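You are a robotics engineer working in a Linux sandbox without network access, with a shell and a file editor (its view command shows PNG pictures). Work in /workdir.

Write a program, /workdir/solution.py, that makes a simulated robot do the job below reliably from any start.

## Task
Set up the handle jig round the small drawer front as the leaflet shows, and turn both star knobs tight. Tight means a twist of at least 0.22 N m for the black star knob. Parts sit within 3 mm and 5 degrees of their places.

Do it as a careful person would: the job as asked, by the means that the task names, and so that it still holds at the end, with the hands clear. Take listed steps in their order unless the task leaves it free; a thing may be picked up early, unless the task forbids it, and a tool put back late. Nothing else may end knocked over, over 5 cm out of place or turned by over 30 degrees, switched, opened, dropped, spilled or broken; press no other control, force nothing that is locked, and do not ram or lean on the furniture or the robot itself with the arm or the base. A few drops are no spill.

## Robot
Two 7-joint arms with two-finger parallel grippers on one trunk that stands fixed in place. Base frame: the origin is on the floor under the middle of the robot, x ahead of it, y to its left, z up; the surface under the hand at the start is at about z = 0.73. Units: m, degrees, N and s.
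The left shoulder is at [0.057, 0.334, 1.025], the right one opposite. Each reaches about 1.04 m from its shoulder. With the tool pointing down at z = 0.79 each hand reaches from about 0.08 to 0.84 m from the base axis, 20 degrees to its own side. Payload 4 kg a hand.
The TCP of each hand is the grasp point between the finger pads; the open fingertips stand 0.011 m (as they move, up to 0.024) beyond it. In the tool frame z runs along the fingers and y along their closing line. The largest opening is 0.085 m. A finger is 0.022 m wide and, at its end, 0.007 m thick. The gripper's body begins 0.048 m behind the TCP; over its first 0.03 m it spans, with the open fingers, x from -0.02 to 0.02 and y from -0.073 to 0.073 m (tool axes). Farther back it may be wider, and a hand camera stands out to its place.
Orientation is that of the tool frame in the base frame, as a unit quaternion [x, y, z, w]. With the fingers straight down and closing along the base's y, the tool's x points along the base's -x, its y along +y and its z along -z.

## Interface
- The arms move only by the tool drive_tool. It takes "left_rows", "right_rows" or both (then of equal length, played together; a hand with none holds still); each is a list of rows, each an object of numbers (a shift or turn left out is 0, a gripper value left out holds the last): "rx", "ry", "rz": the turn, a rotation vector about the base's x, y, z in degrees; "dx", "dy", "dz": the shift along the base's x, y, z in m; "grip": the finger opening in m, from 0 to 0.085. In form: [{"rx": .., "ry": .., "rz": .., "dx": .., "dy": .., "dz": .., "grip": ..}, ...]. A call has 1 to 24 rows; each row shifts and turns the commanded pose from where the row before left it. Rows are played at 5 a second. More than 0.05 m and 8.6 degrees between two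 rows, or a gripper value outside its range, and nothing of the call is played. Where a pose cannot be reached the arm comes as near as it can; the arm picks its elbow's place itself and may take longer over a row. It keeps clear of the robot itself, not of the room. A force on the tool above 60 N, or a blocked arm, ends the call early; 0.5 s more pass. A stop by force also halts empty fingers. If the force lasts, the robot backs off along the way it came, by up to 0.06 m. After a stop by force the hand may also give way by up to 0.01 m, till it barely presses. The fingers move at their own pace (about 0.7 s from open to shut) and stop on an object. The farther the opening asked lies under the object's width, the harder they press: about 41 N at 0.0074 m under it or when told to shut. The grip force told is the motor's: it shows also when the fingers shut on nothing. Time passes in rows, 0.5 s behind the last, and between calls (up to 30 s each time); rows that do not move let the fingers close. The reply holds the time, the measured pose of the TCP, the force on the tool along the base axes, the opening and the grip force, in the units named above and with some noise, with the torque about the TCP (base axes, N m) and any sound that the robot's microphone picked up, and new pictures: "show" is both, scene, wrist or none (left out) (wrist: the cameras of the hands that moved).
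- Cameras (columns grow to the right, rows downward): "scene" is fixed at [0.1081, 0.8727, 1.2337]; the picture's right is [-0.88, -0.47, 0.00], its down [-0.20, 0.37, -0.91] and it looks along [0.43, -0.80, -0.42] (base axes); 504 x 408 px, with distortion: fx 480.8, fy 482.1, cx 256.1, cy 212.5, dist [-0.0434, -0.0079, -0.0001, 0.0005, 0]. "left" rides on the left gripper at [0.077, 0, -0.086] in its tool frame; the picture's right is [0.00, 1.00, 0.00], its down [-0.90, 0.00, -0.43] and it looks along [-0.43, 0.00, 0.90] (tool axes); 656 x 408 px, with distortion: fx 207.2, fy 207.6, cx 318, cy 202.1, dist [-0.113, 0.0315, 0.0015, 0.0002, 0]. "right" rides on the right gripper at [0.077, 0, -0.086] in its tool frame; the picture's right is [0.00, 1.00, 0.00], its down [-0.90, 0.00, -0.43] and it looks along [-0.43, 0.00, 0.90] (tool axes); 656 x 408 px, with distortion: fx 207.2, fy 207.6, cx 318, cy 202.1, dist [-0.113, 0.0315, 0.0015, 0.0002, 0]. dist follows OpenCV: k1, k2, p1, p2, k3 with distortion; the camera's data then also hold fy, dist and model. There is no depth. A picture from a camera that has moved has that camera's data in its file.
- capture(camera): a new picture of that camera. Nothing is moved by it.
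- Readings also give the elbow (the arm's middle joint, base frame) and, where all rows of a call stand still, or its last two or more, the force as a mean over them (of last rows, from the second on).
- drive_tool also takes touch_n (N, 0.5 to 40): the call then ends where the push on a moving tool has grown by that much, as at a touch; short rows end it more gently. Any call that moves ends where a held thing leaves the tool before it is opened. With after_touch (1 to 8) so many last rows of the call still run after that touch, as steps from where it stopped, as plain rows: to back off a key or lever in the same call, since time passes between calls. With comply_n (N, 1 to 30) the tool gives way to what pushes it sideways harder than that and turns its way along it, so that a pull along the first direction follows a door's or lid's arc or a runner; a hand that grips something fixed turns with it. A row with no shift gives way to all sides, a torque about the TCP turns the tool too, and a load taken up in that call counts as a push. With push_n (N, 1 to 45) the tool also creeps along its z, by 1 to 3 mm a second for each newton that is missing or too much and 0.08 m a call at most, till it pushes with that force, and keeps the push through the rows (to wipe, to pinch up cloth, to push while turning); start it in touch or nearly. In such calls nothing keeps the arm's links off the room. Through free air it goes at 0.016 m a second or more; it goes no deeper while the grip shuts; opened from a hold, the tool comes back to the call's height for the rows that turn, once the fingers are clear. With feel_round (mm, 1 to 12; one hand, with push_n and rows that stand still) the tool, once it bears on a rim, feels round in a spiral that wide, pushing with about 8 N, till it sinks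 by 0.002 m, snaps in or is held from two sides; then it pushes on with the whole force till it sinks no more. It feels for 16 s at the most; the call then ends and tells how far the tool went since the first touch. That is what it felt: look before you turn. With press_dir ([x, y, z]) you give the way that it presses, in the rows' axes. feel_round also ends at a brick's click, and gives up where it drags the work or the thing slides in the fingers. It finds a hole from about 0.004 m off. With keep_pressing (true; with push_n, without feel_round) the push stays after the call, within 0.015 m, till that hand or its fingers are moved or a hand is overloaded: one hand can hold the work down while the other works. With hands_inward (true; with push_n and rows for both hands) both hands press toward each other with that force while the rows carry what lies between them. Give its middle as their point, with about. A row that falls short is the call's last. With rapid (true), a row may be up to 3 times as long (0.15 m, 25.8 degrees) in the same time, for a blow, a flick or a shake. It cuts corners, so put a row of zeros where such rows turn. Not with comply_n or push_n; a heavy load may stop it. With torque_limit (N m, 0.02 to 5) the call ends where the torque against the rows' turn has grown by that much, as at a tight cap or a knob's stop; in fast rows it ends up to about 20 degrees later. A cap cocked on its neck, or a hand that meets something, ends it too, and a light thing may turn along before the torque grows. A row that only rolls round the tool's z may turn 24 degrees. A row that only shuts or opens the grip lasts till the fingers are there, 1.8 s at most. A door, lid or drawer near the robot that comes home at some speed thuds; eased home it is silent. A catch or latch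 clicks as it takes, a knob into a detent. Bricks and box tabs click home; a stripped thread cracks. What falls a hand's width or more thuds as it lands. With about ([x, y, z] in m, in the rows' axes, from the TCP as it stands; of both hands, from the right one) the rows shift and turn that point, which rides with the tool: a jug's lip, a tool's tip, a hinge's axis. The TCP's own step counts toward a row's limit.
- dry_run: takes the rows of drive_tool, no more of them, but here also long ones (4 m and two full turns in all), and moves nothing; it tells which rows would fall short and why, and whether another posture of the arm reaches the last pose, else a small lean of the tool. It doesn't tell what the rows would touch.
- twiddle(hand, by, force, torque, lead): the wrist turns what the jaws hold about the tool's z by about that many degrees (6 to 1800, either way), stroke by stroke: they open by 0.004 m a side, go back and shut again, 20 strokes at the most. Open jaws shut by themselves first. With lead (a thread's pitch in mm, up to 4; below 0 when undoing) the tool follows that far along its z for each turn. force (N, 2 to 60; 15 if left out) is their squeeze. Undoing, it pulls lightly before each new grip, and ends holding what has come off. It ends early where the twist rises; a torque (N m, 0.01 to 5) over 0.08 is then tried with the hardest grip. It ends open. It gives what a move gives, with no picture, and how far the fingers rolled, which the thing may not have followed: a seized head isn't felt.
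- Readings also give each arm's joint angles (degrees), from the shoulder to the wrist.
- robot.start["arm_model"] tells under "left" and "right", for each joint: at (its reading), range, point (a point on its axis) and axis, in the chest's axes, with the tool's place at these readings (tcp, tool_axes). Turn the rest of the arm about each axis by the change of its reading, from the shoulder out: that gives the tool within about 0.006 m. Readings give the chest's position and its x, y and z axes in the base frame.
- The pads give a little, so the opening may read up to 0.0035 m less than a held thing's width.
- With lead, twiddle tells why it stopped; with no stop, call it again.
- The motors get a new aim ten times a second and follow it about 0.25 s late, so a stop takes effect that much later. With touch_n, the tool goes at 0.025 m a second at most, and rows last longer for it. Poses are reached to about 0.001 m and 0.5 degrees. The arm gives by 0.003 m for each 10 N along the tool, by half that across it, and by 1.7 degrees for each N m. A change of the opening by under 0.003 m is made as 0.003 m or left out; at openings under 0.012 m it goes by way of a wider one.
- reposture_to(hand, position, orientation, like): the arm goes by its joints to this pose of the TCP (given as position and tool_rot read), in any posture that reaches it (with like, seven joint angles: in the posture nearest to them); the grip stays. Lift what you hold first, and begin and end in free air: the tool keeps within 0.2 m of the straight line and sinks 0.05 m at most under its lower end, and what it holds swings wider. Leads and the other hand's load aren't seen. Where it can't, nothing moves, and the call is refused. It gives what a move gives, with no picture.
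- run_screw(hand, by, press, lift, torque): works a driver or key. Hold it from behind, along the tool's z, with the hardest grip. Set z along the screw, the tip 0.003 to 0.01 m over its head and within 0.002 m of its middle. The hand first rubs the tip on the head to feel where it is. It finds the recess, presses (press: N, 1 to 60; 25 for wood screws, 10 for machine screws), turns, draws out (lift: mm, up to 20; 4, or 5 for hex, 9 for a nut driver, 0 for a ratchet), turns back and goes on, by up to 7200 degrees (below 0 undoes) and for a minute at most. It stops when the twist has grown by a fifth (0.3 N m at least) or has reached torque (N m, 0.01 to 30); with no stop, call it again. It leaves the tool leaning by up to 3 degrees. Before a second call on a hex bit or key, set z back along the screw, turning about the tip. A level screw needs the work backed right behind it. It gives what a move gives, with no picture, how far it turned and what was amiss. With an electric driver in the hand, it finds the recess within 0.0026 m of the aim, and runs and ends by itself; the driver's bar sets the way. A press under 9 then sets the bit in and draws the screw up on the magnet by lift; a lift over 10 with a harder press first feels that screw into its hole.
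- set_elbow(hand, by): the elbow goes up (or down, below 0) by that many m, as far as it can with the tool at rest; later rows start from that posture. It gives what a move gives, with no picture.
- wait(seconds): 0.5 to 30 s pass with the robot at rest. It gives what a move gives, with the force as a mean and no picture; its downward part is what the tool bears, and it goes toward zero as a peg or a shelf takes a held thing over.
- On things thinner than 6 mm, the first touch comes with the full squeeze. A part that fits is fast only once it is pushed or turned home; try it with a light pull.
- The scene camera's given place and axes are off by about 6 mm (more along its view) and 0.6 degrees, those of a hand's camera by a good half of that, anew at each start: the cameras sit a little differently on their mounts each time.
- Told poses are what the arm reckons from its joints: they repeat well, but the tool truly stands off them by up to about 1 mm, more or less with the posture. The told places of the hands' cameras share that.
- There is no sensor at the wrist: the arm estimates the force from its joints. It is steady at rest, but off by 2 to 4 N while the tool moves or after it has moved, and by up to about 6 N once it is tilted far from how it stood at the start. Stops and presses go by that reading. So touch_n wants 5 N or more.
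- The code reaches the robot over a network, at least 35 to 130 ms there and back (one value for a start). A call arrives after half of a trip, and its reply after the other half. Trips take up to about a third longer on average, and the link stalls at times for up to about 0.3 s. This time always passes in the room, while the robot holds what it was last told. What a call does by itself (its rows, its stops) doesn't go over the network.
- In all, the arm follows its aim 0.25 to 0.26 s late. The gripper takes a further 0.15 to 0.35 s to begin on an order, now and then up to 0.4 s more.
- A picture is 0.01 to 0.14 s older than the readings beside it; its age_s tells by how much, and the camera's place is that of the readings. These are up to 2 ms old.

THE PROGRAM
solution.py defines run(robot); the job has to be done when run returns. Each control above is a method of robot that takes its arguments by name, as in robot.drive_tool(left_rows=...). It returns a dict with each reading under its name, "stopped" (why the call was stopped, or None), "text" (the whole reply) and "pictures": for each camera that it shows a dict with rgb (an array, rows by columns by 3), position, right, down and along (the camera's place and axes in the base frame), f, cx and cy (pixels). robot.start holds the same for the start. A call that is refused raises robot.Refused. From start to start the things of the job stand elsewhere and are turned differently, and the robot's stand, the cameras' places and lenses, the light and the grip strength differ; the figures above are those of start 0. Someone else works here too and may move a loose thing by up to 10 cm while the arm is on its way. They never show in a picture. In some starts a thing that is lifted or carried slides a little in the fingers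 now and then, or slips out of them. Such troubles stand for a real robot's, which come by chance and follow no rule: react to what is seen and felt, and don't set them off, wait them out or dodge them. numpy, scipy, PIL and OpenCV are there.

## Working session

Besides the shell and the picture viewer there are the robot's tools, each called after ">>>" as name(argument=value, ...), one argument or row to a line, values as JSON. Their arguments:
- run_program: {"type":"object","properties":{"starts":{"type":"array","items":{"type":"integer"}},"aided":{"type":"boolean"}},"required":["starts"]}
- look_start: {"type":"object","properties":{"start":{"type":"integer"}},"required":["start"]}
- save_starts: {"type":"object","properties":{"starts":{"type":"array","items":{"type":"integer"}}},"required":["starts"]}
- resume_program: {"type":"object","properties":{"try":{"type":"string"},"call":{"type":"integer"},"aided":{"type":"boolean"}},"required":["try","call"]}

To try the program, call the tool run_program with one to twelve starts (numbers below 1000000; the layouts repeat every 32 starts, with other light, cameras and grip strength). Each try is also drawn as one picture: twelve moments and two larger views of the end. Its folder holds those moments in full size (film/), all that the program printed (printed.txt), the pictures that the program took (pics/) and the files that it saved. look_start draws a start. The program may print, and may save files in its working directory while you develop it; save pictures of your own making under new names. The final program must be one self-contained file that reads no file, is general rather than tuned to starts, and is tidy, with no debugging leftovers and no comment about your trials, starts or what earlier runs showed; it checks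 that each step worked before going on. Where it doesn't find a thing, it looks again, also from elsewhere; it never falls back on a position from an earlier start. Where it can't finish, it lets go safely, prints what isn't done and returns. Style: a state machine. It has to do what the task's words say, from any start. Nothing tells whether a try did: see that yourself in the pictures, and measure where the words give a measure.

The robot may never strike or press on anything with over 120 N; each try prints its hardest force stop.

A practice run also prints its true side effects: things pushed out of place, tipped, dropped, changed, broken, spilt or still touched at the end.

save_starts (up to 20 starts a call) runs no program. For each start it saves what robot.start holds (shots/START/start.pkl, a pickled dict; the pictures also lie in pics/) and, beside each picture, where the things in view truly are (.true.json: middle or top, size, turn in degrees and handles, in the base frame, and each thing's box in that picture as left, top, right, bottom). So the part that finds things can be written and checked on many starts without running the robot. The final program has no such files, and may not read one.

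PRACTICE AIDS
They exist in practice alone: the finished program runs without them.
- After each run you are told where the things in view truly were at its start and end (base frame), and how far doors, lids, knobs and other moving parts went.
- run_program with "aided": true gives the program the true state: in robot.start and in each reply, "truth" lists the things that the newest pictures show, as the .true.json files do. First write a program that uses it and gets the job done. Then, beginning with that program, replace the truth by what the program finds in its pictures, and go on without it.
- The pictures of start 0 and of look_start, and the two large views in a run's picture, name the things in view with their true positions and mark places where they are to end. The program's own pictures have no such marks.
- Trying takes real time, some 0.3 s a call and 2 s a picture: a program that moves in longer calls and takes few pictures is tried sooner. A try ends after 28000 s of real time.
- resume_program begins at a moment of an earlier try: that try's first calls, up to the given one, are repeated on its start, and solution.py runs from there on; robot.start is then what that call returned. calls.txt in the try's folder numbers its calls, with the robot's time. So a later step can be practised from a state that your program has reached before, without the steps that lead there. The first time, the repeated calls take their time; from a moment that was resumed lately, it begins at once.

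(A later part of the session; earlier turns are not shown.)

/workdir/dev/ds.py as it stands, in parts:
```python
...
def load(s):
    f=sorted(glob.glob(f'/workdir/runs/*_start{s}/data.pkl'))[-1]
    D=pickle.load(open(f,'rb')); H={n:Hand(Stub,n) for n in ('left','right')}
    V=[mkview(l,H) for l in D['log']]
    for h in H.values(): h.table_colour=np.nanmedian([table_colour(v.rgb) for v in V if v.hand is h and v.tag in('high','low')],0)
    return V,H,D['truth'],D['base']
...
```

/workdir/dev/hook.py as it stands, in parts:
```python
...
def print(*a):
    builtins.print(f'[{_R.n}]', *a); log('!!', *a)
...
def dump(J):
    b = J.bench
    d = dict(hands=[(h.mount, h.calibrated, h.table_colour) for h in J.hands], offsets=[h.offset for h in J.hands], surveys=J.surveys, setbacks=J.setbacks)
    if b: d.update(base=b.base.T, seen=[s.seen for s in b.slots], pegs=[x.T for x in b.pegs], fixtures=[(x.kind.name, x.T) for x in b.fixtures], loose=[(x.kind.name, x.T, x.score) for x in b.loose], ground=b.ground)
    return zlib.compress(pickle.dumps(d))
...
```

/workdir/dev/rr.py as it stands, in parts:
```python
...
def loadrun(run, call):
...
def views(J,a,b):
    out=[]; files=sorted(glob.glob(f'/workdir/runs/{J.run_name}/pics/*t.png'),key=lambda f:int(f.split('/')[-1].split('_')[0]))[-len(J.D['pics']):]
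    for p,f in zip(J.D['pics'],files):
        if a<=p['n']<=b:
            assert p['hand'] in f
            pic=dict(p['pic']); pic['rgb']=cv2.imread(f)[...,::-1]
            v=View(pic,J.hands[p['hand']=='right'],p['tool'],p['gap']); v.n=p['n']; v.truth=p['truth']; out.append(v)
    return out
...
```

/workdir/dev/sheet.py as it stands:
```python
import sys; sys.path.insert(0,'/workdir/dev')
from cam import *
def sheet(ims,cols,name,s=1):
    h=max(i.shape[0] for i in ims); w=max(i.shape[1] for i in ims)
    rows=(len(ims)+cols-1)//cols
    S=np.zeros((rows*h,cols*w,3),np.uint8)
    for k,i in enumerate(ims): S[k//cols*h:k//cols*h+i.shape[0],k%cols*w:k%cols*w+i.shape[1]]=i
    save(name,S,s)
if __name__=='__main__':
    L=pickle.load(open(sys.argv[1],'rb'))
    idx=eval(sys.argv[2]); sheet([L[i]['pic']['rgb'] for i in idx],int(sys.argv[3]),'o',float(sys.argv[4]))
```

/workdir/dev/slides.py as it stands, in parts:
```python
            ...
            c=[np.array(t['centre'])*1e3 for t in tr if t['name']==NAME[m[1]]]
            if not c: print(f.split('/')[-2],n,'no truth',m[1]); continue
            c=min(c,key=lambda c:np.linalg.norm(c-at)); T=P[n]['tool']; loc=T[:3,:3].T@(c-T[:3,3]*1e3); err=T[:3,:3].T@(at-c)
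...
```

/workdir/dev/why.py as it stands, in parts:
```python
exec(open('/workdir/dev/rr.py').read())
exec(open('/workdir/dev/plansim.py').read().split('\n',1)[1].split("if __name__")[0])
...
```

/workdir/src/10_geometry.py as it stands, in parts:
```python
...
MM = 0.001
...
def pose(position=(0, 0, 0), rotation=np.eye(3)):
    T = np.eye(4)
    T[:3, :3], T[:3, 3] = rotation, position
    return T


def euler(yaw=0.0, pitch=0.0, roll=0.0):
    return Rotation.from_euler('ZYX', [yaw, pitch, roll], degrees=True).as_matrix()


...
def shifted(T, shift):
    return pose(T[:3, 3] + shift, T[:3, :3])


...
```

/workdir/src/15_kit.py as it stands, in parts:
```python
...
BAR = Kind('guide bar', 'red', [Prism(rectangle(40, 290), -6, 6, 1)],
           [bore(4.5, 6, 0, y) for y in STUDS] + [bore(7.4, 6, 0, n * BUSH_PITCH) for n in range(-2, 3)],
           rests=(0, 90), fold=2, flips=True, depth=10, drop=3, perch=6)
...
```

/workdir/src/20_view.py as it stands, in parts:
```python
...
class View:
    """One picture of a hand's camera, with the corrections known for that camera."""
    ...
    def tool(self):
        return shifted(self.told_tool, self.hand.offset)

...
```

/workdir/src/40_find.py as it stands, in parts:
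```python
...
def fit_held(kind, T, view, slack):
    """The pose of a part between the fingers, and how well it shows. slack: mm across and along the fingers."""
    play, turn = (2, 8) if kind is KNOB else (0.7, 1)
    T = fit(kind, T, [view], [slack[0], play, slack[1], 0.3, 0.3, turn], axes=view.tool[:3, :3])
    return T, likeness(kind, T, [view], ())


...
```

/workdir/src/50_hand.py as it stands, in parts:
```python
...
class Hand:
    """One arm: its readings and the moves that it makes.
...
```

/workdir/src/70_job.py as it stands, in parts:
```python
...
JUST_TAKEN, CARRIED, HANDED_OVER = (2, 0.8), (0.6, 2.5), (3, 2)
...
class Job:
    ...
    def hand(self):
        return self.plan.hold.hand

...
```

View /workdir/v/e1.png

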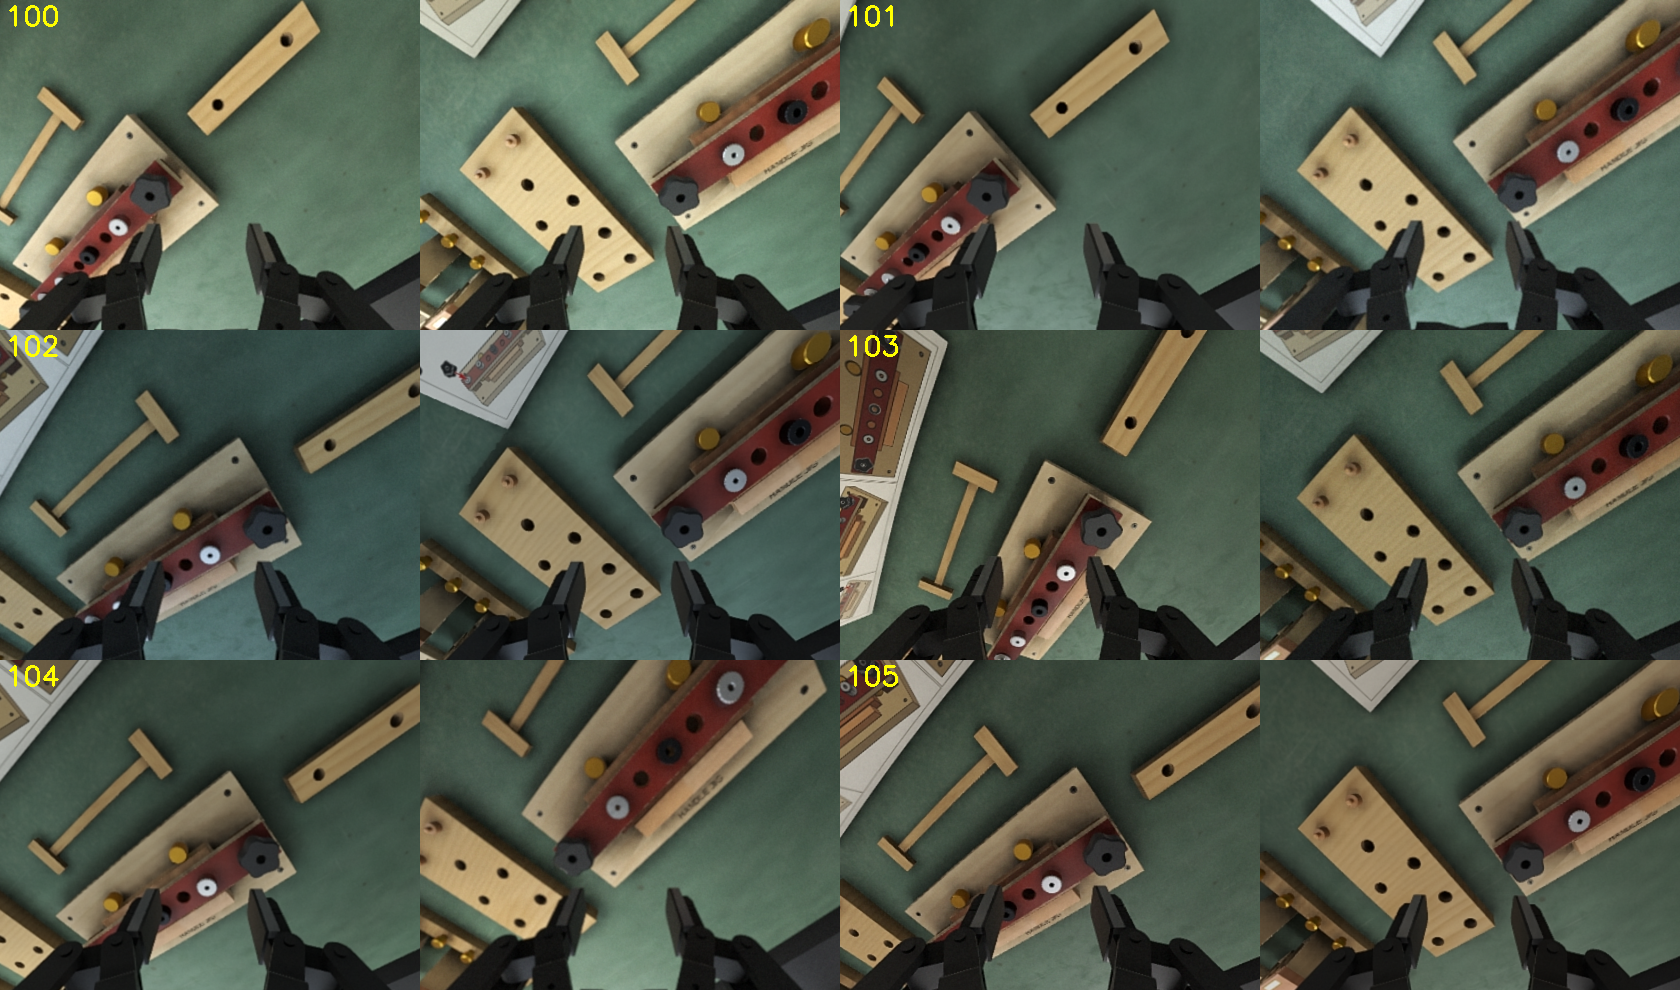

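View /workdir/v/e2.png

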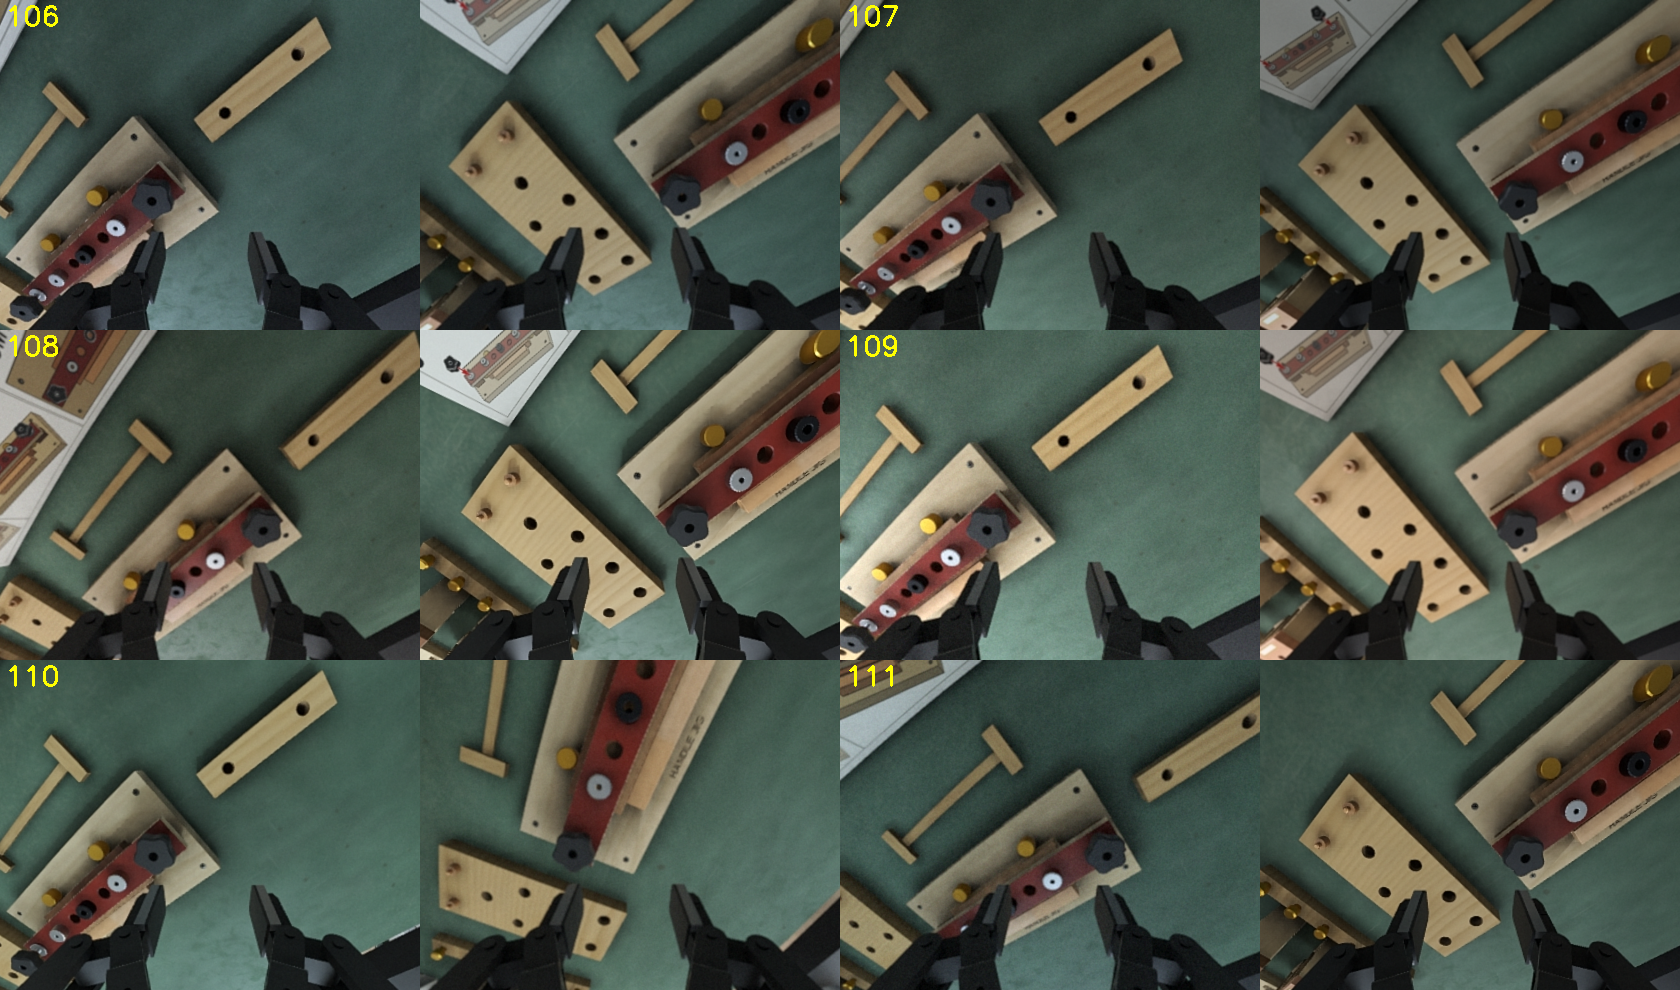

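```bash
cd /workdir; python - <<'E'
import glob,json,numpy as np
fs=sorted(glob.glob('runs/047_start106/pics/*t.json'),key=lambda f:int(f.split('/')[-1].split('_')[0]))
print(open(fs[150]).read()[:700])
for f in fs[105:200]:
    d=json.load(open(f)); print(f.split('/')[-1], np.round(np.array(d['position'])*1000).astype(int), end=' | ')
E
echo; awk '{print $1,$2}' runs/047_start106/calls.txt | sed -n 330,420p | tr '\n' ';'
```

```text
{"position": [0.3856, 0.0308, 1.0049], "right": [0.9402, 0.3405, 0.0013], "down": [0.3073, -0.8499, 0.4281], "along": [0.1469, -0.4022, -0.9038], "f": 207.2, "cx": 318.0, "cy": 202.1, "fy": 207.6, "dist": [-0.113, 0.0315, 0.0015, 0.0002, 0], "model": "radial", "age_s": 0.023}
323_right.json [ 792 -341  903] | 328_right.json [ 792 -340  887] | 331_right.json [553 134 890] | 336_right.json [552 134 909] | 338_right.json [502 135 934] | 341_right.json [ 454 -172  891] | 346_right.json [ 455 -172  877] | 348_right.json [590 135 898] | 354_right.json [591 134 921] | 356_right.json [542 134 946] | 359_right.json [ 663 -147  888] | 364_right.json [ 664 -148  874] | 366_right.json [590  11 922] | 373_right.json [590  11 910] | 375_right.json [540  11 934] | 378_right.json [ 873 -227  905] | 383_right.json [ 873 -226  890] | 385_right.json [592 230 937] | 392_right.json [592 232 924] | 394_right.json [542 232 947] | 399_left.json [722  -6 904] | 405_left.json [722  -5 891] | 407_left.json [590  -3 928] | 413_left.json [588   3 930] | 415_left.json [589  -3 929] | 420_left.json [586   1 933] | 422_left.json [588  -4 930] | 435_left.json [ 364  229 1108] | 437_left.json [ 510  -17 1186] | 439_left.json [ 662  243 1187] | 441_left.json [ 385  267 1008] | 443_left.json [ 385  117 1007] | 445_left.json [ 384  -32 1008] | 447_left.json [ 644  -32 1007] |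 449_left.json [ 654  118 1008] | 451_left.json [ 681  281 1007] | 455_left.json [ 793  319 1032] | 457_left.json [ 762  254 1008] | 459_left.json [ 582  164 1008] | 461_left.json [ 412  163 1007] | 464_right.json [ 364 -228 1104] | 466_right.json [ 511   16 1185] | 468_right.json [ 664 -246 1185] | 470_right.json [ 386 -270 1006] | 472_right.json [ 385 -119 1005] | 474_right.json [ 386   31 1005] | 476_right.json [ 645   31 1005] | 478_right.json [ 655 -120 1006] | 480_right.json [ 683 -282 1006] | 486_right.json [ 794 -319 1030] | 489_right.json [ 764 -254 1005] | 491_right.json [ 583 -165 1006] | 493_right.json [ 414 -164 1006] | 497_left.json [560 142 974] | 499_left.json [540  57 982] | 501_left.json [600 122 974] | 503_left.json [565 112 976] | 505_left.json [576  79 973] | 510_left.json [581 171 981] | 513_left.json [551   0 946] | 515_left.json [545  89 974] | 519_right.json [560 -22 971] | 521_right.json [603  -2 972] | 523_right.json [567   6 975] | 525_right.json [578  41 972] | 528_right.json [582 -52 979] | 531_right.json [552 119 943] | 533_right.json [547  30 972] | 538_right.json [589 127 945] | 543_right.json [590 126 931] | 545_right.json [590 135 916] | 550_right.json [590 134 928] | 552_right.json [541 134 952] | 557_left.json [457 146 900] | 562_left.json [465 144 886] | 565_left.json [564  52 921] | 570_left.json [564  51 942] | 572_left.json [610  34 966] | 577_right.json [416  44 898] | 582_right.json [415  55 883] | 584_right.json [518  17 917] | 589_right.json [519  16 937] | 591_right.json [533  64 961] | 597_left.json [638 172 900] | 602_left.json [647 170 885] | 604_left.json [549  -7 921] | 609_left.json [549  -6 940] | 611_left.json [506  20 964] | 614_left.json [734 279 919] | 619_left.json [731 279 905] | 621_left.json [562 115 918] | 626_left.json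 [562 115 940] | 629_left.json [608  96 965] | 632_left.json [696 230 919] | 637_left.json [690 233 904] | 
330 604.5;331 605.2;332 609.7;333 611.0;334 611.8;335 612.9;336 616.0;337 617.5;338 619.5;339 620.2;340 625.0;341 625.7;342 626.5;343 631.9;344 633.0;345 634.8;346 636.1;347 636.9;348 637.8;349 638.6;350 642.6;351 644.1;352 645.7;353 648.9;354 649.6;355 650.6;356 652.1;357 655.2;358 657.3;359 659.3;360 660.0;361 662.0;362 662.7;363 663.5;364 665.4;365 671.2;366 672.4;367 673.1;368 673.9;369 674.7;370 675.5;371 677.7;372 682.8;373 684.0;374 684.7;375 685.5;376 686.3;377 687.2;378 689.4;379 693.5;380 694.6;381 696.7;382 699.1;383 700.4;384 701.8;385 705.3;386 706.8;387 708.7;388 709.5;389 711.6;390 712.4;391 715.9;392 716.6;393 720.5;394 721.3;395 722.8;396 723.5;397 724.9;398 725.6;399 727.6;400 728.4;401 729.7;402 730.5;403 731.8;404 732.5;405 735.7;406 737.8;407 738.5;408 740.0;409 740.7;410 742.5;411 743.2;412 744.8;413 745.5;414 748.3;415 749.4;416 750.2;417 753.1;418 754.6;419 757.3;420 758.1;
```

```bash
cd /workdir; python - <<'E'
import cv2,numpy as np,glob
ims=[]
for n in (399,405,407,413,415,420,422,499,538):
    f=glob.glob(f'runs/047_start106/pics/{n}_*t.png')[0]; im=cv2.imread(f); cv2.putText(im,str(n),(5,25),0,0.9,(0,255,255),2); ims.append(im)
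cv2.imwrite('v/o.png',np.vstack([np.hstack(ims[i:i+3]) for i in (0,3,6)]))
E
```

```text
(no output)
```

View /workdir/v/o.png

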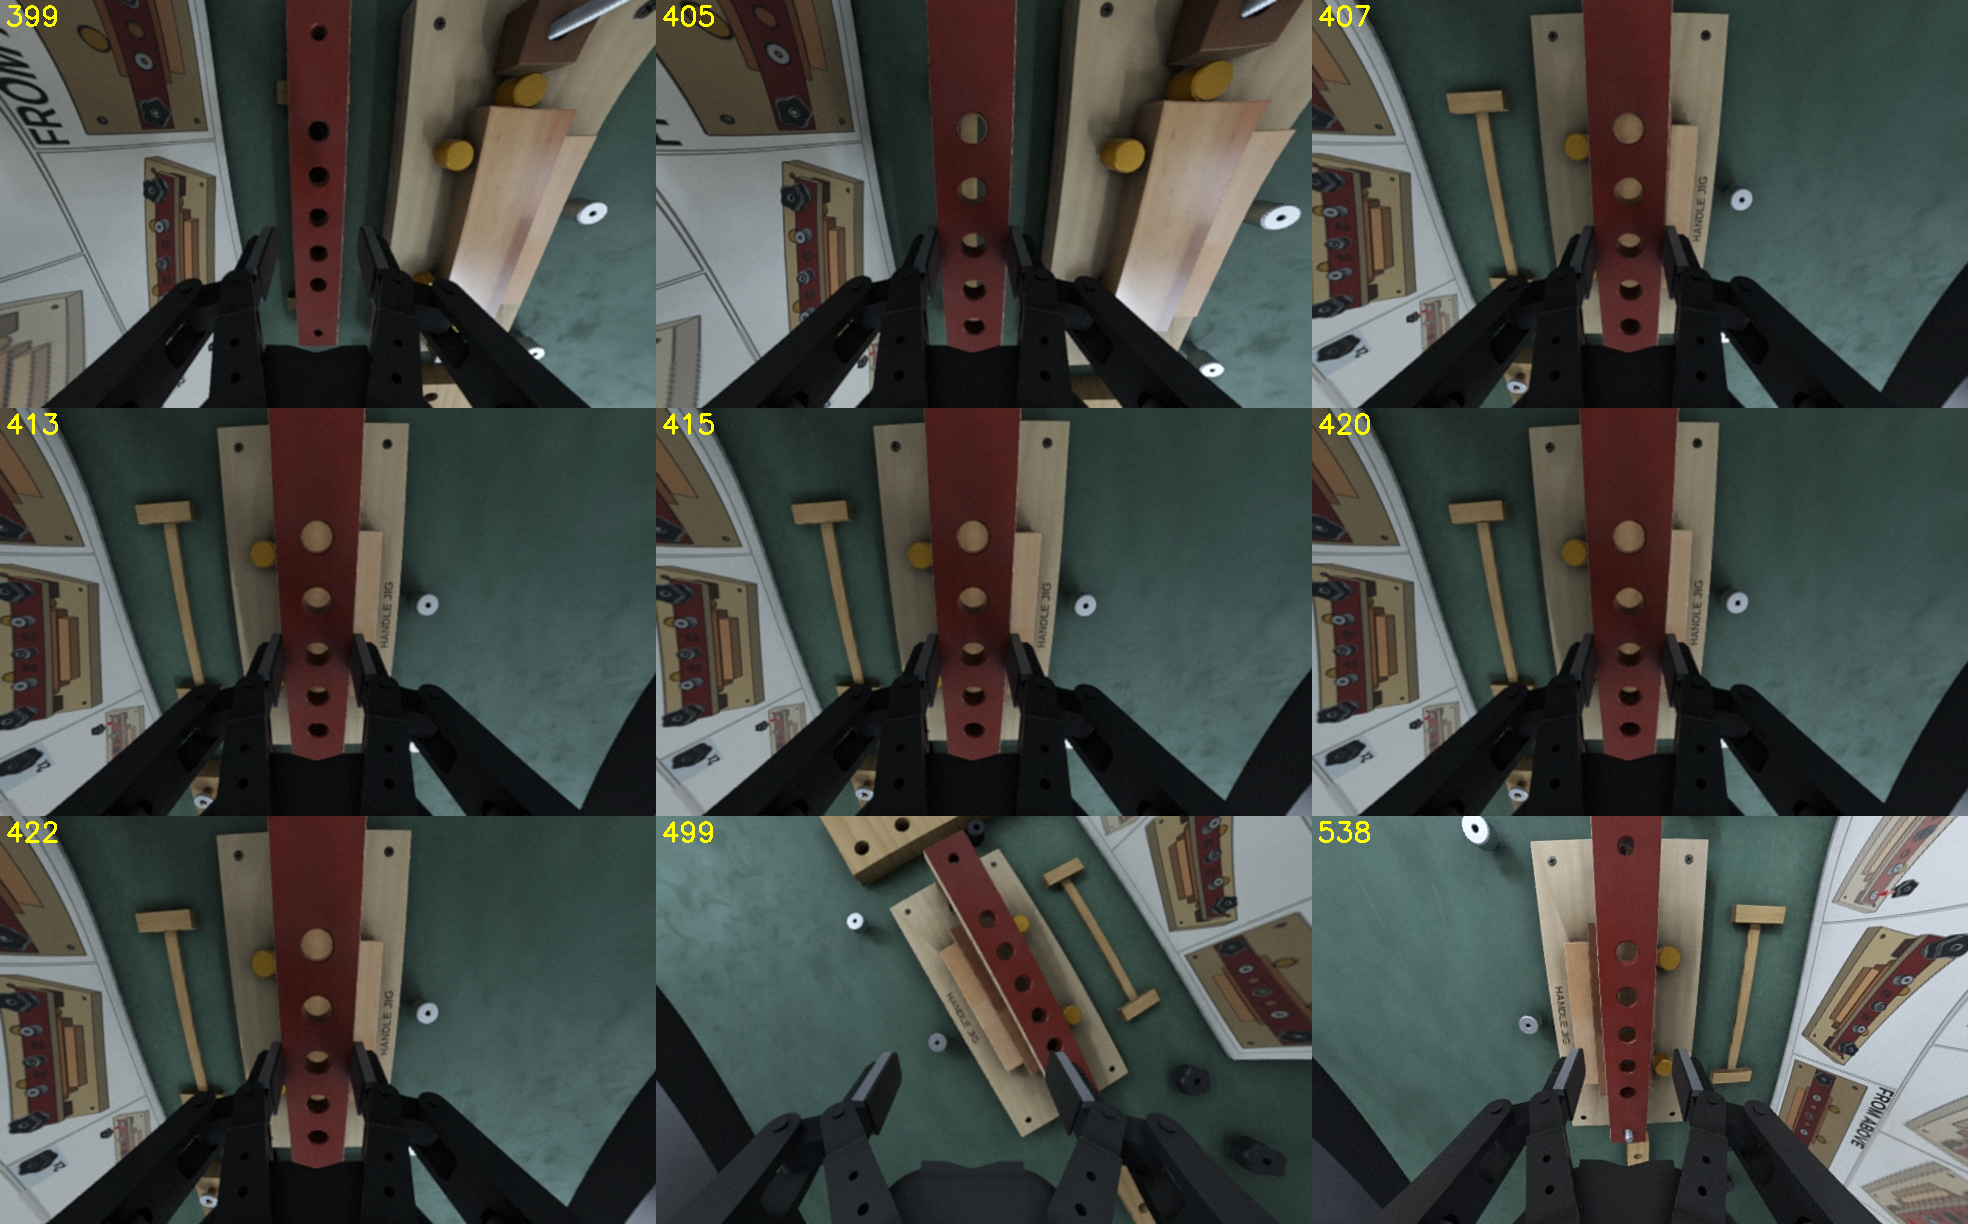

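```bash
cd /workdir; grep -l "guide bar did not go in" runs/*/printed.txt | while read f; do echo $f $(grep -c "guide bar did not go in" $f); done; python - <<'E'
import glob,re
for f in sorted(glob.glob('runs/04[3-6]_*/log.txt')):
    L=open(f).read().split('\n')
    idx=[i for i,l in enumerate(L) if l.startswith('   > fit_held guide bar')]
    for i in idx:
        if any(l.startswith('== insert') for l in L[i:i+3]):
            seg=[]
            for l in L[i+3:i+12]:
                if l.startswith('=='): break
                m=re.match(r'\s+\d+ t\d+ (\w) \d+ (\{.*?\})?\s*\[(.*?)\]',l)
                if m: seg.append(m.group(1)+('F' if m.group(2) and 'feel' in m.group(2) else 'T' if m.group(2) else '')+' '+' '.join(m.group(3).split()))
            print(f[5:16],' | '.join(seg))
E
```

```text
runs/024_start58/printed.txt 1
runs/047_start106/printed.txt 3
045_start76 r 589.6 -38.4 828. | rT 590.4 -39.1 803.7 | rF 589.3 -39.8 794.5
045_start77 l 589.5 60.2 828.5 | lT 590.4 61.2 797.4
045_start78 l 639.2 65.3 826. | lT 640.1 66.4 796.
045_start79 r 590.1 -41.5 827.8 | rT 589.7 -41.2 797.3
045_start80 l 590.5 59.3 828.7 | lT 591.1 59.9 820.7 | lF 589.5 60.5 796.6
045_start81 l 589.4 60.5 827.8 | lT 589.2 60.1 821.1 | lF 588.8 62.3 796.7
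045_start82 l 639.9 15.2 826.6 | lT 640.2 16. 796.7
045_start83 l 590.6 63.2 828.4 | lT 590.8 63.1 797.6
045_start84 r 589.9 -38.1 827.3 | rT 590.1 -38.4 797.1
045_start85 r 589.8 -44.9 828.1 | rT 589.4 -44.3 797.7
045_start86 l 588.8 12.4 825.9 | lT 589.3 12.1 819.5 | lF 588.8 15. 795.7
045_start87 l 591. 12.6 827.8 | lT 591. 13. 820.2 | lF 590.5 12.6 796.3 | lT 590.3 12.6 796.3
046_start88 l 589.2 -6. 827.1 | lT 590. -6.2 820.5 | lF 588.8 -3.3 795.8
046_start89 l 590.2 12.7 826.4 | lT 590.5 12.3 820.5 | lF 590.5 14.9 796.6
046_start90 l 589.7 61.7 827.4 | lT 590.1 62.2 796.5
046_start91 l 589.3 60.7 826.2 | lT 589.8 61. 796.6
046_start92 r 589.2 -28.2 826.1 | rT 590.1 -27.3 796.2
046_start93 l 590.5 61.6 828.8 | lT 589.9 61.1 822.4 | lF 590.1 64.1 797.9
046_start94 l 589.9 62.6 825.7 | lT 590.5 62.2 796.2
046_start95 r 589.8 -71.5 827.7 | rT 590.7 -70.8 798.1
046_start96 l 590.4 63.6 826.1 | lT 590.9 62.9 796.8
046_start97 l 591. 60.1 832.4 | lT 591.7 60.5 802.8
046_start98 l 591.3 64.1 826.6 | lT 591.2 63.9 796.1
046_start99 l 590.3 62.2 827. | lT 591.1 62.1 796.6
```

```bash
cd /workdir; python - <<'E'
import glob,re
for f in sorted(glob.glob('runs/04[5-6]_*/log.txt')):
    L=open(f).read().split('\n')
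    out=[]
    for i,l in enumerate(L):
        m=re.match(r'   > fit_held guide bar (\S+) moved \[(.*?)\] \[(.*?)\]',l)
        if m: out.append(m.group(1)+' ('+' '.join(m.group(2).split())+')')
        if m and any(x.startswith('== insert') for x in L[i:i+3]):
            for x in L[i+3:i+12]:
                if x.startswith('=='): break
                m=re.match(r'\s+(\d+) t\d+ (\w) \d+ (\{.*?\})?\s*\[(.*?)\] \[(.*?)\]',x)
                if m and m.group(3): out.append(m.group(1)+m.group(2)+('F' if 'feel' in m.group(3) else 'T')+' y'+m.group(4).split()[1]+' '+','.join(m.group(5).split()))
    print(f[5:16],' | '.join(out))
E
```

```text
045_start76 0.69 (-0.7 -1.5 -0.) | 0.63 (-0.1 -0.1 -0.2) | 635rT y-39.1 0.2,-0.,89.8 | 636rF y-39.8 0.1,-0.1,90.
045_start77 0.59 (-0.5 0.8 -0.6) | 0.60 (0.3 0.5 -0.1) | 369lT y61.2 -7.4,-0.2,89.9
045_start78 0.56 (0.3 -0.1 -0.9) | 0.53 (0.1 0.9 0.8) | 479lT y66.4 -14.9,-0.,90.8
045_start79 0.73 (0.9 -0.7 0.1) | 0.69 (0.3 0.5 -0.6) | 505rT y-41.2 7.6,-0.,89.8
045_start80 0.67 (0.2 0.7 0.5) | 0.67 (-0.1 0.6 -0.5) | 389lT y59.9 -0.,-0.2,89.7 | 390lF y60.5 -0.5,-0.6,89.9
045_start81 0.59 (0. 1.4 -0.7) | 0.58 (0. 0.2 -0.3) | 377lT y60.1 -7.4,-0.1,89.6 | 378lF y62.3 -4.7,0.,89.8
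045_start82 0.57 (-0.4 0.8 0.1) | 0.54 (-0.2 0.1 -0.3) | 376lT y16. -22.,-0.4,91.2
045_start83 0.61 (-0.3 1. -0.2) | 0.58 (0.2 0.2 -0.8) | 476lT y63.1 -7.5,0.,89.8
045_start84 0.65 (-1.2 -0.5 0.4) | 0.58 (-0.1 0.5 -0.4) | 428rT y-38.4 -0.2,-0.1,89.8
045_start85 0.64 (-0.2 1. 0.7) | 0.59 (0.3 -0. -0.2) | 529rT y-44.3 7.5,-0.1,-90.
045_start86 0.54 (-0.2 1.4 -0.7) | 0.54 (0.3 -0.3 -0.5) | 493lT y12.1 -14.8,0.,89.8 | 494lF y15. -14.5,0.1,90.2
045_start87 0.56 (-1. 1.9 -0.6) | 0.55 (-0. 0.1 -0.1) | 260lT y13. -14.8,0.2,90.1 | 261lF y12.6 -15.,0.3,88.9 | 262lT y12.6 -14.9,0.2,89.
046_start88 0.57 (-0.2 0.8 0.3) | 0.55 (-0. 0.8 -1.1) | 368lT y-6.2 -15.4,-0.1,90.2 | 369lF y-3.3 -17.4,0.2,90.
046_start89 0.53 (-0.8 1.8 -0.2) | 0.51 (0. -0.2 -0.4) | 259lT y12.3 -14.9,-0.2,89.8 | 260lF y14.9 -13.4,-0.1,90.1
046_start90 0.59 (0.3 1.5 -0.6) | 0.59 (0.3 -0.1 -0.3) | 256lT y62.2 -7.5,-0.,90.1
046_start91 0.63 (-0.3 1.6 0.5) | 0.60 (0.1 0. -0.5) | 372lT y61. -7.5,-0.1,90.
046_start92 0.62 (0.8 0.7 0.6) | 0.59 (0.4 -0.1 0.3) | 365rT y-27.3 7.7,-0.3,-90.2
046_start93 0.58 (-0.7 1.4 -0.1) | 0.56 (-0.1 0.6 -0.2) | 260lT y61.1 -7.6,-0.,90. | 261lF y64.1 -7.1,0.4,89.9
046_start94 0.63 (-0.8 -1.3 0.7) | 0.57 (-0.2 0.2 -0.3) | 263lT y62.2 -7.5,-0.1,90.
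046_start95 0.64 (-0.5 0.6 0.4) | 0.60 (-0.3 -0.1 -0.2) | 372rT y-70.8 7.9,-0.1,-90.3
046_start96 0.61 (-0.7 -0.9 0.8) | 0.58 (-0.1 0. 0.1) | 370lT y62.9 -7.4,-0.1,89.9
046_start97 0.62 (0.2 1.9 -0.1) | 0.60 (-0.4 -0. -5.4) | 260lT y60.5 -7.5,-0.2,89.9
046_start98 0.59 (0.2 -1.1 1.) | 0.54 (0.2 0.8 -1.5) | 260lT y63.9 -7.6,-0.1,89.8
046_start99 0.58 (-0. 0.4 0.4) | 0.60 (0.1 0.3 -0.6) | 263lT y62.1 -7.5,0.1,89.9
```

```bash
cd /workdir; cat dev/ds.py | head -40; cat > dev/t20.py <<'E'
exec(open('/workdir/dev/rr.py').read())
import re
cases=[]
for f in sorted(glob.glob('/workdir/runs/04[0-6]_*/log.txt')):
    run=f.split('/')[-2]
    if not glob.glob(f.replace('log.txt','dev.pkl')): continue
    L=open(f).read().split('\n')
    ns=[int(L[i-1].split()[0]) for i,l in enumerate(L) if l.startswith('   > fit_held guide bar') and 'wrist' in L[i-1]]
    for n in ns:
        try:
            J=loadrun(run,n); v=views(J,n,n)[0]
        except Exception as e: print(run,n,'skip',repr(e)[:80]); continue
        if not v.truth: continue
        t=[x for x in v.truth if 'guide bar' in x['name']] if isinstance(v.truth,list) else None
        if not t: print(run,n,'no truth',type(v.truth)); continue
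        cases.append(dict(run=run,n=n,truth=t[0],rgb=v.rgb,told=v.told,tool=v.told_tool,gap=v.gap,focal=v.focal,centre=v.centre,dist=v.dist,hand=v.hand.name,mount=v.hand.mount,offset=v.hand.offset,table=v.hand.table_colour,base=J.bench.base.T,log=[l for l in L[[i for i,l in enumerate(L) if l.startswith(f'  {n} t')][0]:][:3]]))
print(len(cases)); print(cases[-1]['truth'],cases[-1]['log'])
pickle.dump(cases,open('/workdir/dev/barcases.pkl','wb'))
E
python dev/t20.py 2>&1 | tail -20
```

```text
import sys,glob,pickle,os,time
sys.path.insert(0,'/workdir/dev')
for f in sorted(glob.glob('/workdir/src/[0-9]*.py')): exec(compile(open(f).read(),f,'exec'))
from cam import save
from sheet import sheet
np.set_printoptions(precision=4,suppress=True,linewidth=200)
class Stub:
    start={'left_position':[0,0,0],'left_tool_rot':[0,1,0,0],'right_position':[0,0,0],'right_tool_rot':[0,1,0,0],'left_finger_gap':.085,'right_finger_gap':.085}
def mkview(l,H):
    p=dict(l['pic']); p['rgb']=cv2.imdecode(p['rgb'],1)
    v=View(p,H[l['hand']],l['tool'],l['gap']); v.tag=l['tag']; v.truth=l['truth']; return v
def load(s):
    f=sorted(glob.glob(f'/workdir/runs/*_start{s}/data.pkl'))[-1]
    D=pickle.load(open(f,'rb')); H={n:Hand(Stub,n) for n in ('left','right')}
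    V=[mkview(l,H) for l in D['log']]
    for h in H.values(): h.table_colour=np.nanmedian([table_colour(v.rgb) for v in V if v.hand is h and v.tag in('high','low')],0)
    return V,H,D['truth'],D['base']
STARTS=sorted({int(f.split('start')[1].split('/')[0]) for f in glob.glob('/workdir/runs/*/data.pkl')})
def crop(v,P,r=40,s=4):
    u=v.project(np.array(P,float)); M=np.array([[s,0,-s*(u[0]-r)],[0,s,-s*(u[1]-r)]],float)
    return cv2.warpAffine(v.rgb,M,(2*r*s,2*r*s),flags=cv2.INTER_CUBIC)

def overlay(v,bodies,s=1,others=(),found=True):
    im=cv2.resize(v.rgb,None,fx=s,fy=s,interpolation=cv2.INTER_CUBIC)
    for k,T in bodies:
        t=Trace(k,T,v,2,others)
        for u,o,w,m in zip(v.project(t.points),t.outline,t.weight,t.miss):
            cv2.circle(im,tuple(np.round((u+.5)*s-.5).astype(int)),1,((0,255,0) if o else (0,255,255)) if w>.25 and abs(m)<1 else (255,0,255),-1)
    return im
def ocrop(v,bodies,r=40,s=4,others=()):
    im=overlay(v,bodies,s,others); u=v.project(bodies[0][1][:3,3]); M=np.array([[1,0,-s*(u[0]-r)],[0,1,-s*(u[1]-r)]],float).round()
    return cv2.warpAffine(im,M,(int(2*r*s),int(2*r*s)))
PAL=dict(table=(0,90,0),brass=(255,255,0),silver=(255,255,255),black=(0,0,255),brown=(140,60,0),wood=(0,200,200),red=(255,0,0))
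def matim(v):
    S=np.stack([v.material[k] for k in PAL],-1); return (np.array(list(PAL.values()))[S.argmax(-1)]*(S.max(-1)/255.*(.3+.7*(v.clear>0)))[...,None]).astype(np.uint8)
KINDS={'brass dog':DOG,'silver drill bush':SILVER_BUSH,'black drill bush':BLACK_BUSH,'small drawer front':FRONT,'dowelled fence':FENCE,'red guide bar':BAR,'spacer block':SPACER,'thick washer':WASHER,'black star knob':KNOB}
def loadc(s):
    V,H,T,B=load(s); M=pickle.load(open('/workdir/dev/mounts.pkl','rb'))
    for h in H.values(): h.mount,h.base=M[s,h.name]; h.calibrated=True
    return V,H,T,B
48
{'name': 'red guide bar', 'centre': [0.59, 0.06, 0.813], 'size': [0.29, 0.04, 0.012], 'yaw': -90.0, 'tilt': 1, 'foot_top_z': [0.805, 0.821]} ["  261 t499 l 1 {'show': 'wrist'} [590.3  62.4 831.2] [-6.9  0.2 89.9] F[ 1.5  0.1 -0.8] g40.1 E[ 348  206 1305]  ", '   > fit_held guide bar 0.60 moved [ 0.1  0.3 -0.6] [ 0.2 -0.  -0. ] at [590.4  61.8 812.7] [-0.1  0.2  0.7]', '   > locate [590.4  60.8 779.1] [-0.  -0.   0.1]']
```

```bash
cd /workdir; python - <<'E'
import cv2,numpy as np,glob
ims=[]
for n in (399,405,407,538):
    f=glob.glob(f'runs/047_start106/pics/{n}_*t.png')[0]; im=cv2.imread(f)[95:350,265:370]; im=cv2.resize(np.clip(im*1.8,0,255).astype(np.uint8),None,fx=4,fy=4,interpolation=cv2.INTER_CUBIC); ims.append(im)
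cv2.imwrite('v/o.png',np.hstack(ims))
E
```

```text
(no output)
```

View /workdir/v/o.png

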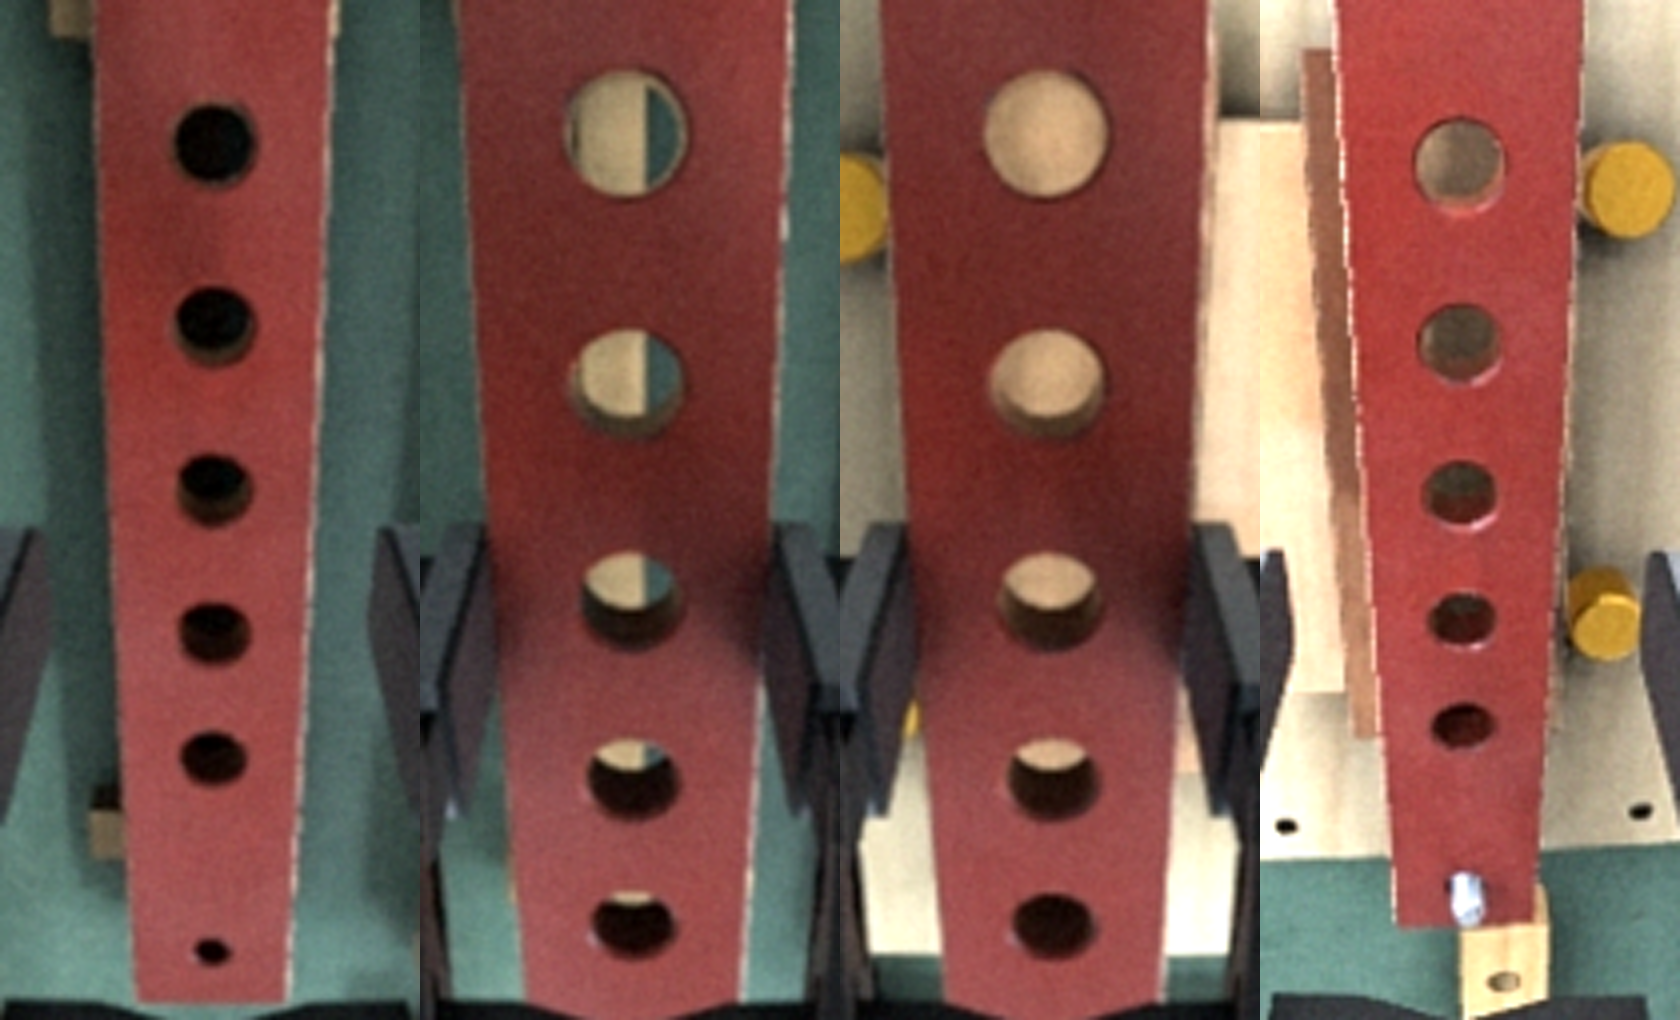

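```bash
cd /workdir; cat > dev/t21.py <<'E'
exec(open('/workdir/dev/rr.py').read())
import re
cases=pickle.load(open('/workdir/dev/barcases.pkl','rb'))
res=[]
for c in cases:
    h=Hand(Stub,c['hand']); h.mount,h.offset,h.table_colour,h.calibrated=c['mount'],c['offset'],c['table'],True
    t=c['told']; v=View(dict(rgb=c['rgb'],position=t[:3,3],right=t[:3,0],down=t[:3,1],along=t[:3,2],f=c['focal'][0],fy=c['focal'][1],cx=c['centre'][0],cy=c['centre'][1],dist=c['dist']),h,c['tool'],c['gap'])
    m=re.search(r'at \[(.*?)\] \[(.*?)\]',c['log'][1]); P=np.array(m.group(1).split(),float)*MM; A=np.array(m.group(2).split(),float)
    T0=pose(P,euler(*A)); tr=np.array(c['truth']['centre']); ax=T0[:3,1]*np.sign(T0[:3,1]@v.tool[:3,0])
    out=[]
    for d in (-2,0,2):
        G=shifted(T0,((tr-P)@ax+d*MM)*ax)
        T,s=fit_held(BAR,G,v,JUST_TAKEN); out.append((T[:3,3]-tr)@ax/MM)
    res.append(out+[(P-tr)@ax/MM,s])
    if '-v' in sys.argv: print(c['run'],c['n'],c['hand'],np.round(res[-1],2),tr)
res=np.array(res); print('mean',res.mean(0).round(2),'std',res.std(0).round(2),'max',np.abs(res).max(0).round(2))
E
python dev/t21.py -v
```

```text
045_start76 631 right [0.18 1.15 1.18 1.2  0.69] [ 0.722 -0.04   0.775]
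045_start76 633 right [-0.75 -0.71  1.59  1.6   0.63] [ 0.589 -0.039  0.813]
045_start77 365 left [-0.82 -0.79 -0.79 -0.7   0.59] [0.724 0.06  0.776]
045_start77 367 left [-1.37 -1.46 -1.4  -1.3   0.6 ] [0.59  0.059 0.814]
045_start78 475 left [-2.14 -2.04 -1.95 -2.15  0.55] [0.77  0.084 0.777]
045_start78 477 left [-2.82 -2.81 -2.24 -2.6   0.51] [0.64  0.06  0.813]
045_start79 501 right [-0.25  0.04  0.15 -0.    0.72] [ 0.726 -0.04   0.776]
045_start79 503 right [-0.08  0.    0.07  0.1   0.69] [ 0.589 -0.039  0.813]
045_start80 385 left [-1.02  0.59  0.86 -1.01  0.65] [0.713 0.094 0.776]
045_start80 387 left [-2.34 -2.29 -0.82 -2.2   0.61] [0.589 0.059 0.813]
045_start81 373 left [-1.33 -1.3  -1.18 -1.21  0.59] [0.725 0.06  0.776]
045_start81 375 left [-0.96 -0.95 -0.91 -0.9   0.59] [0.59  0.059 0.814]
045_start82 372 left [-1.67 -1.66 -1.56 -1.5   0.56] [0.774 0.01  0.776]
045_start82 374 left [-2.11 -2.08 -1.68 -2.    0.51] [0.64  0.009 0.813]
045_start83 472 left [-2.13  0.2   0.24 -2.1   0.62] [0.731 0.093 0.776]
045_start83 474 left [-1.94 -1.93  0.52 -1.8   0.58] [0.589 0.059 0.813]
045_start84 424 right [0.3  0.23 0.33 0.23 0.66] [ 0.446 -0.065  0.766]
045_start84 426 right [-1.67 -0.12 -0.06  0.    0.58] [ 0.59  -0.039  0.813]
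045_start85 525 right [0.33 0.36 0.37 0.3  0.63] [ 0.725 -0.04   0.776]
045_start85 527 right [0.85 0.89 0.91 0.9  0.59] [ 0.589 -0.042  0.813]
045_start86 489 left [-0.73 -0.71 -0.7  -0.5   0.56] [0.725 0.01  0.776]
045_start86 491 left [-0.94 -0.91 -0.89 -0.8   0.54] [0.59  0.009 0.813]
045_start87 256 left [-1.94 -1.94 -1.94 -1.9   0.57] [0.724 0.01  0.776]
045_start87 258 left [-1.77 -1.72 -1.63 -1.7   0.55] [0.59  0.008 0.814]
046_start88 364 left [-2.51 -2.48 -2.41 -2.53  0.56] [0.724 0.    0.776]
046_start88 366 left [-3.55 -1.52  0.24 -3.3   0.51] [ 0.59  -0.042  0.813]
046_start89 255 left [-0.9  -0.91 -0.9  -0.8   0.55] [0.724 0.011 0.776]
046_start89 257 left [-0.9  -0.88 -0.89 -0.9   0.5 ] [0.59  0.009 0.812]
046_start90 252 left [-1.99 -1.98 -1.6  -1.9   0.6 ] [0.725 0.061 0.776]
046_start90 254 left [-2.19 -2.17 -2.15 -2.2   0.59] [0.59  0.059 0.814]
046_start91 368 left [-1.86 -1.85  0.67 -1.9   0.63] [0.724 0.06  0.776]
046_start91 370 left [-1.67 -1.66  0.97 -1.7   0.58] [0.59  0.058 0.812]
046_start92 361 right [-0.42  0.61  0.62  0.6   0.62] [ 0.726 -0.04   0.776]
046_start92 363 right [-1.02  0.18  0.2   0.2   0.59] [ 0.589 -0.041  0.813]
046_start93 256 left [-1.63 -1.61  0.7  -1.6   0.57] [0.724 0.06  0.776]
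046_start93 258 left [-1.66 -1.64 -1.61 -1.6   0.56] [0.59  0.059 0.813]
046_start94 259 left [-0.81  1.28  1.3   1.3   0.63] [0.724 0.06  0.776]
046_start94 261 left [-1.23 -1.22  1.21  1.2   0.58] [0.59  0.061 0.812]
046_start95 368 right [1.63 1.64 1.65 1.59 0.64] [ 0.725 -0.04   0.776]
046_start95 370 right [1.14 1.16 1.18 1.1  0.6 ] [ 0.59  -0.042  0.813]
046_start96 366 left [-1.03 -1.01  1.51  1.3   0.61] [0.724 0.06  0.776]
046_start96 368 left [-0.76 -0.75  1.84  1.79  0.57] [0.59  0.061 0.812]
046_start97 256 left [-1.49 -1.48 -0.71 -1.5   0.6 ] [0.726 0.06  0.776]
046_start97 258 left [-0.99 -0.99 -0.95 -0.8   0.6 ] [0.59  0.059 0.809]
046_start98 256 left [0.32 0.71 0.77 0.4  0.6 ] [0.725 0.06  0.776]
046_start98 258 left [-2.28 -2.09 -1.96 -0.8   0.56] [0.591 0.061 0.811]
046_start99 259 left [-1.34 -1.35 -1.34 -1.37  0.58] [0.72  0.075 0.776]
046_start99 261 left [-1.88 -1.87 -1.85 -1.8   0.6 ] [0.59  0.06  0.813]
mean [-1.17 -0.87 -0.31 -0.73  0.59] std [1.03 1.13 1.23 1.31 0.05] max [3.55 2.81 2.41 3.3  0.72]
```

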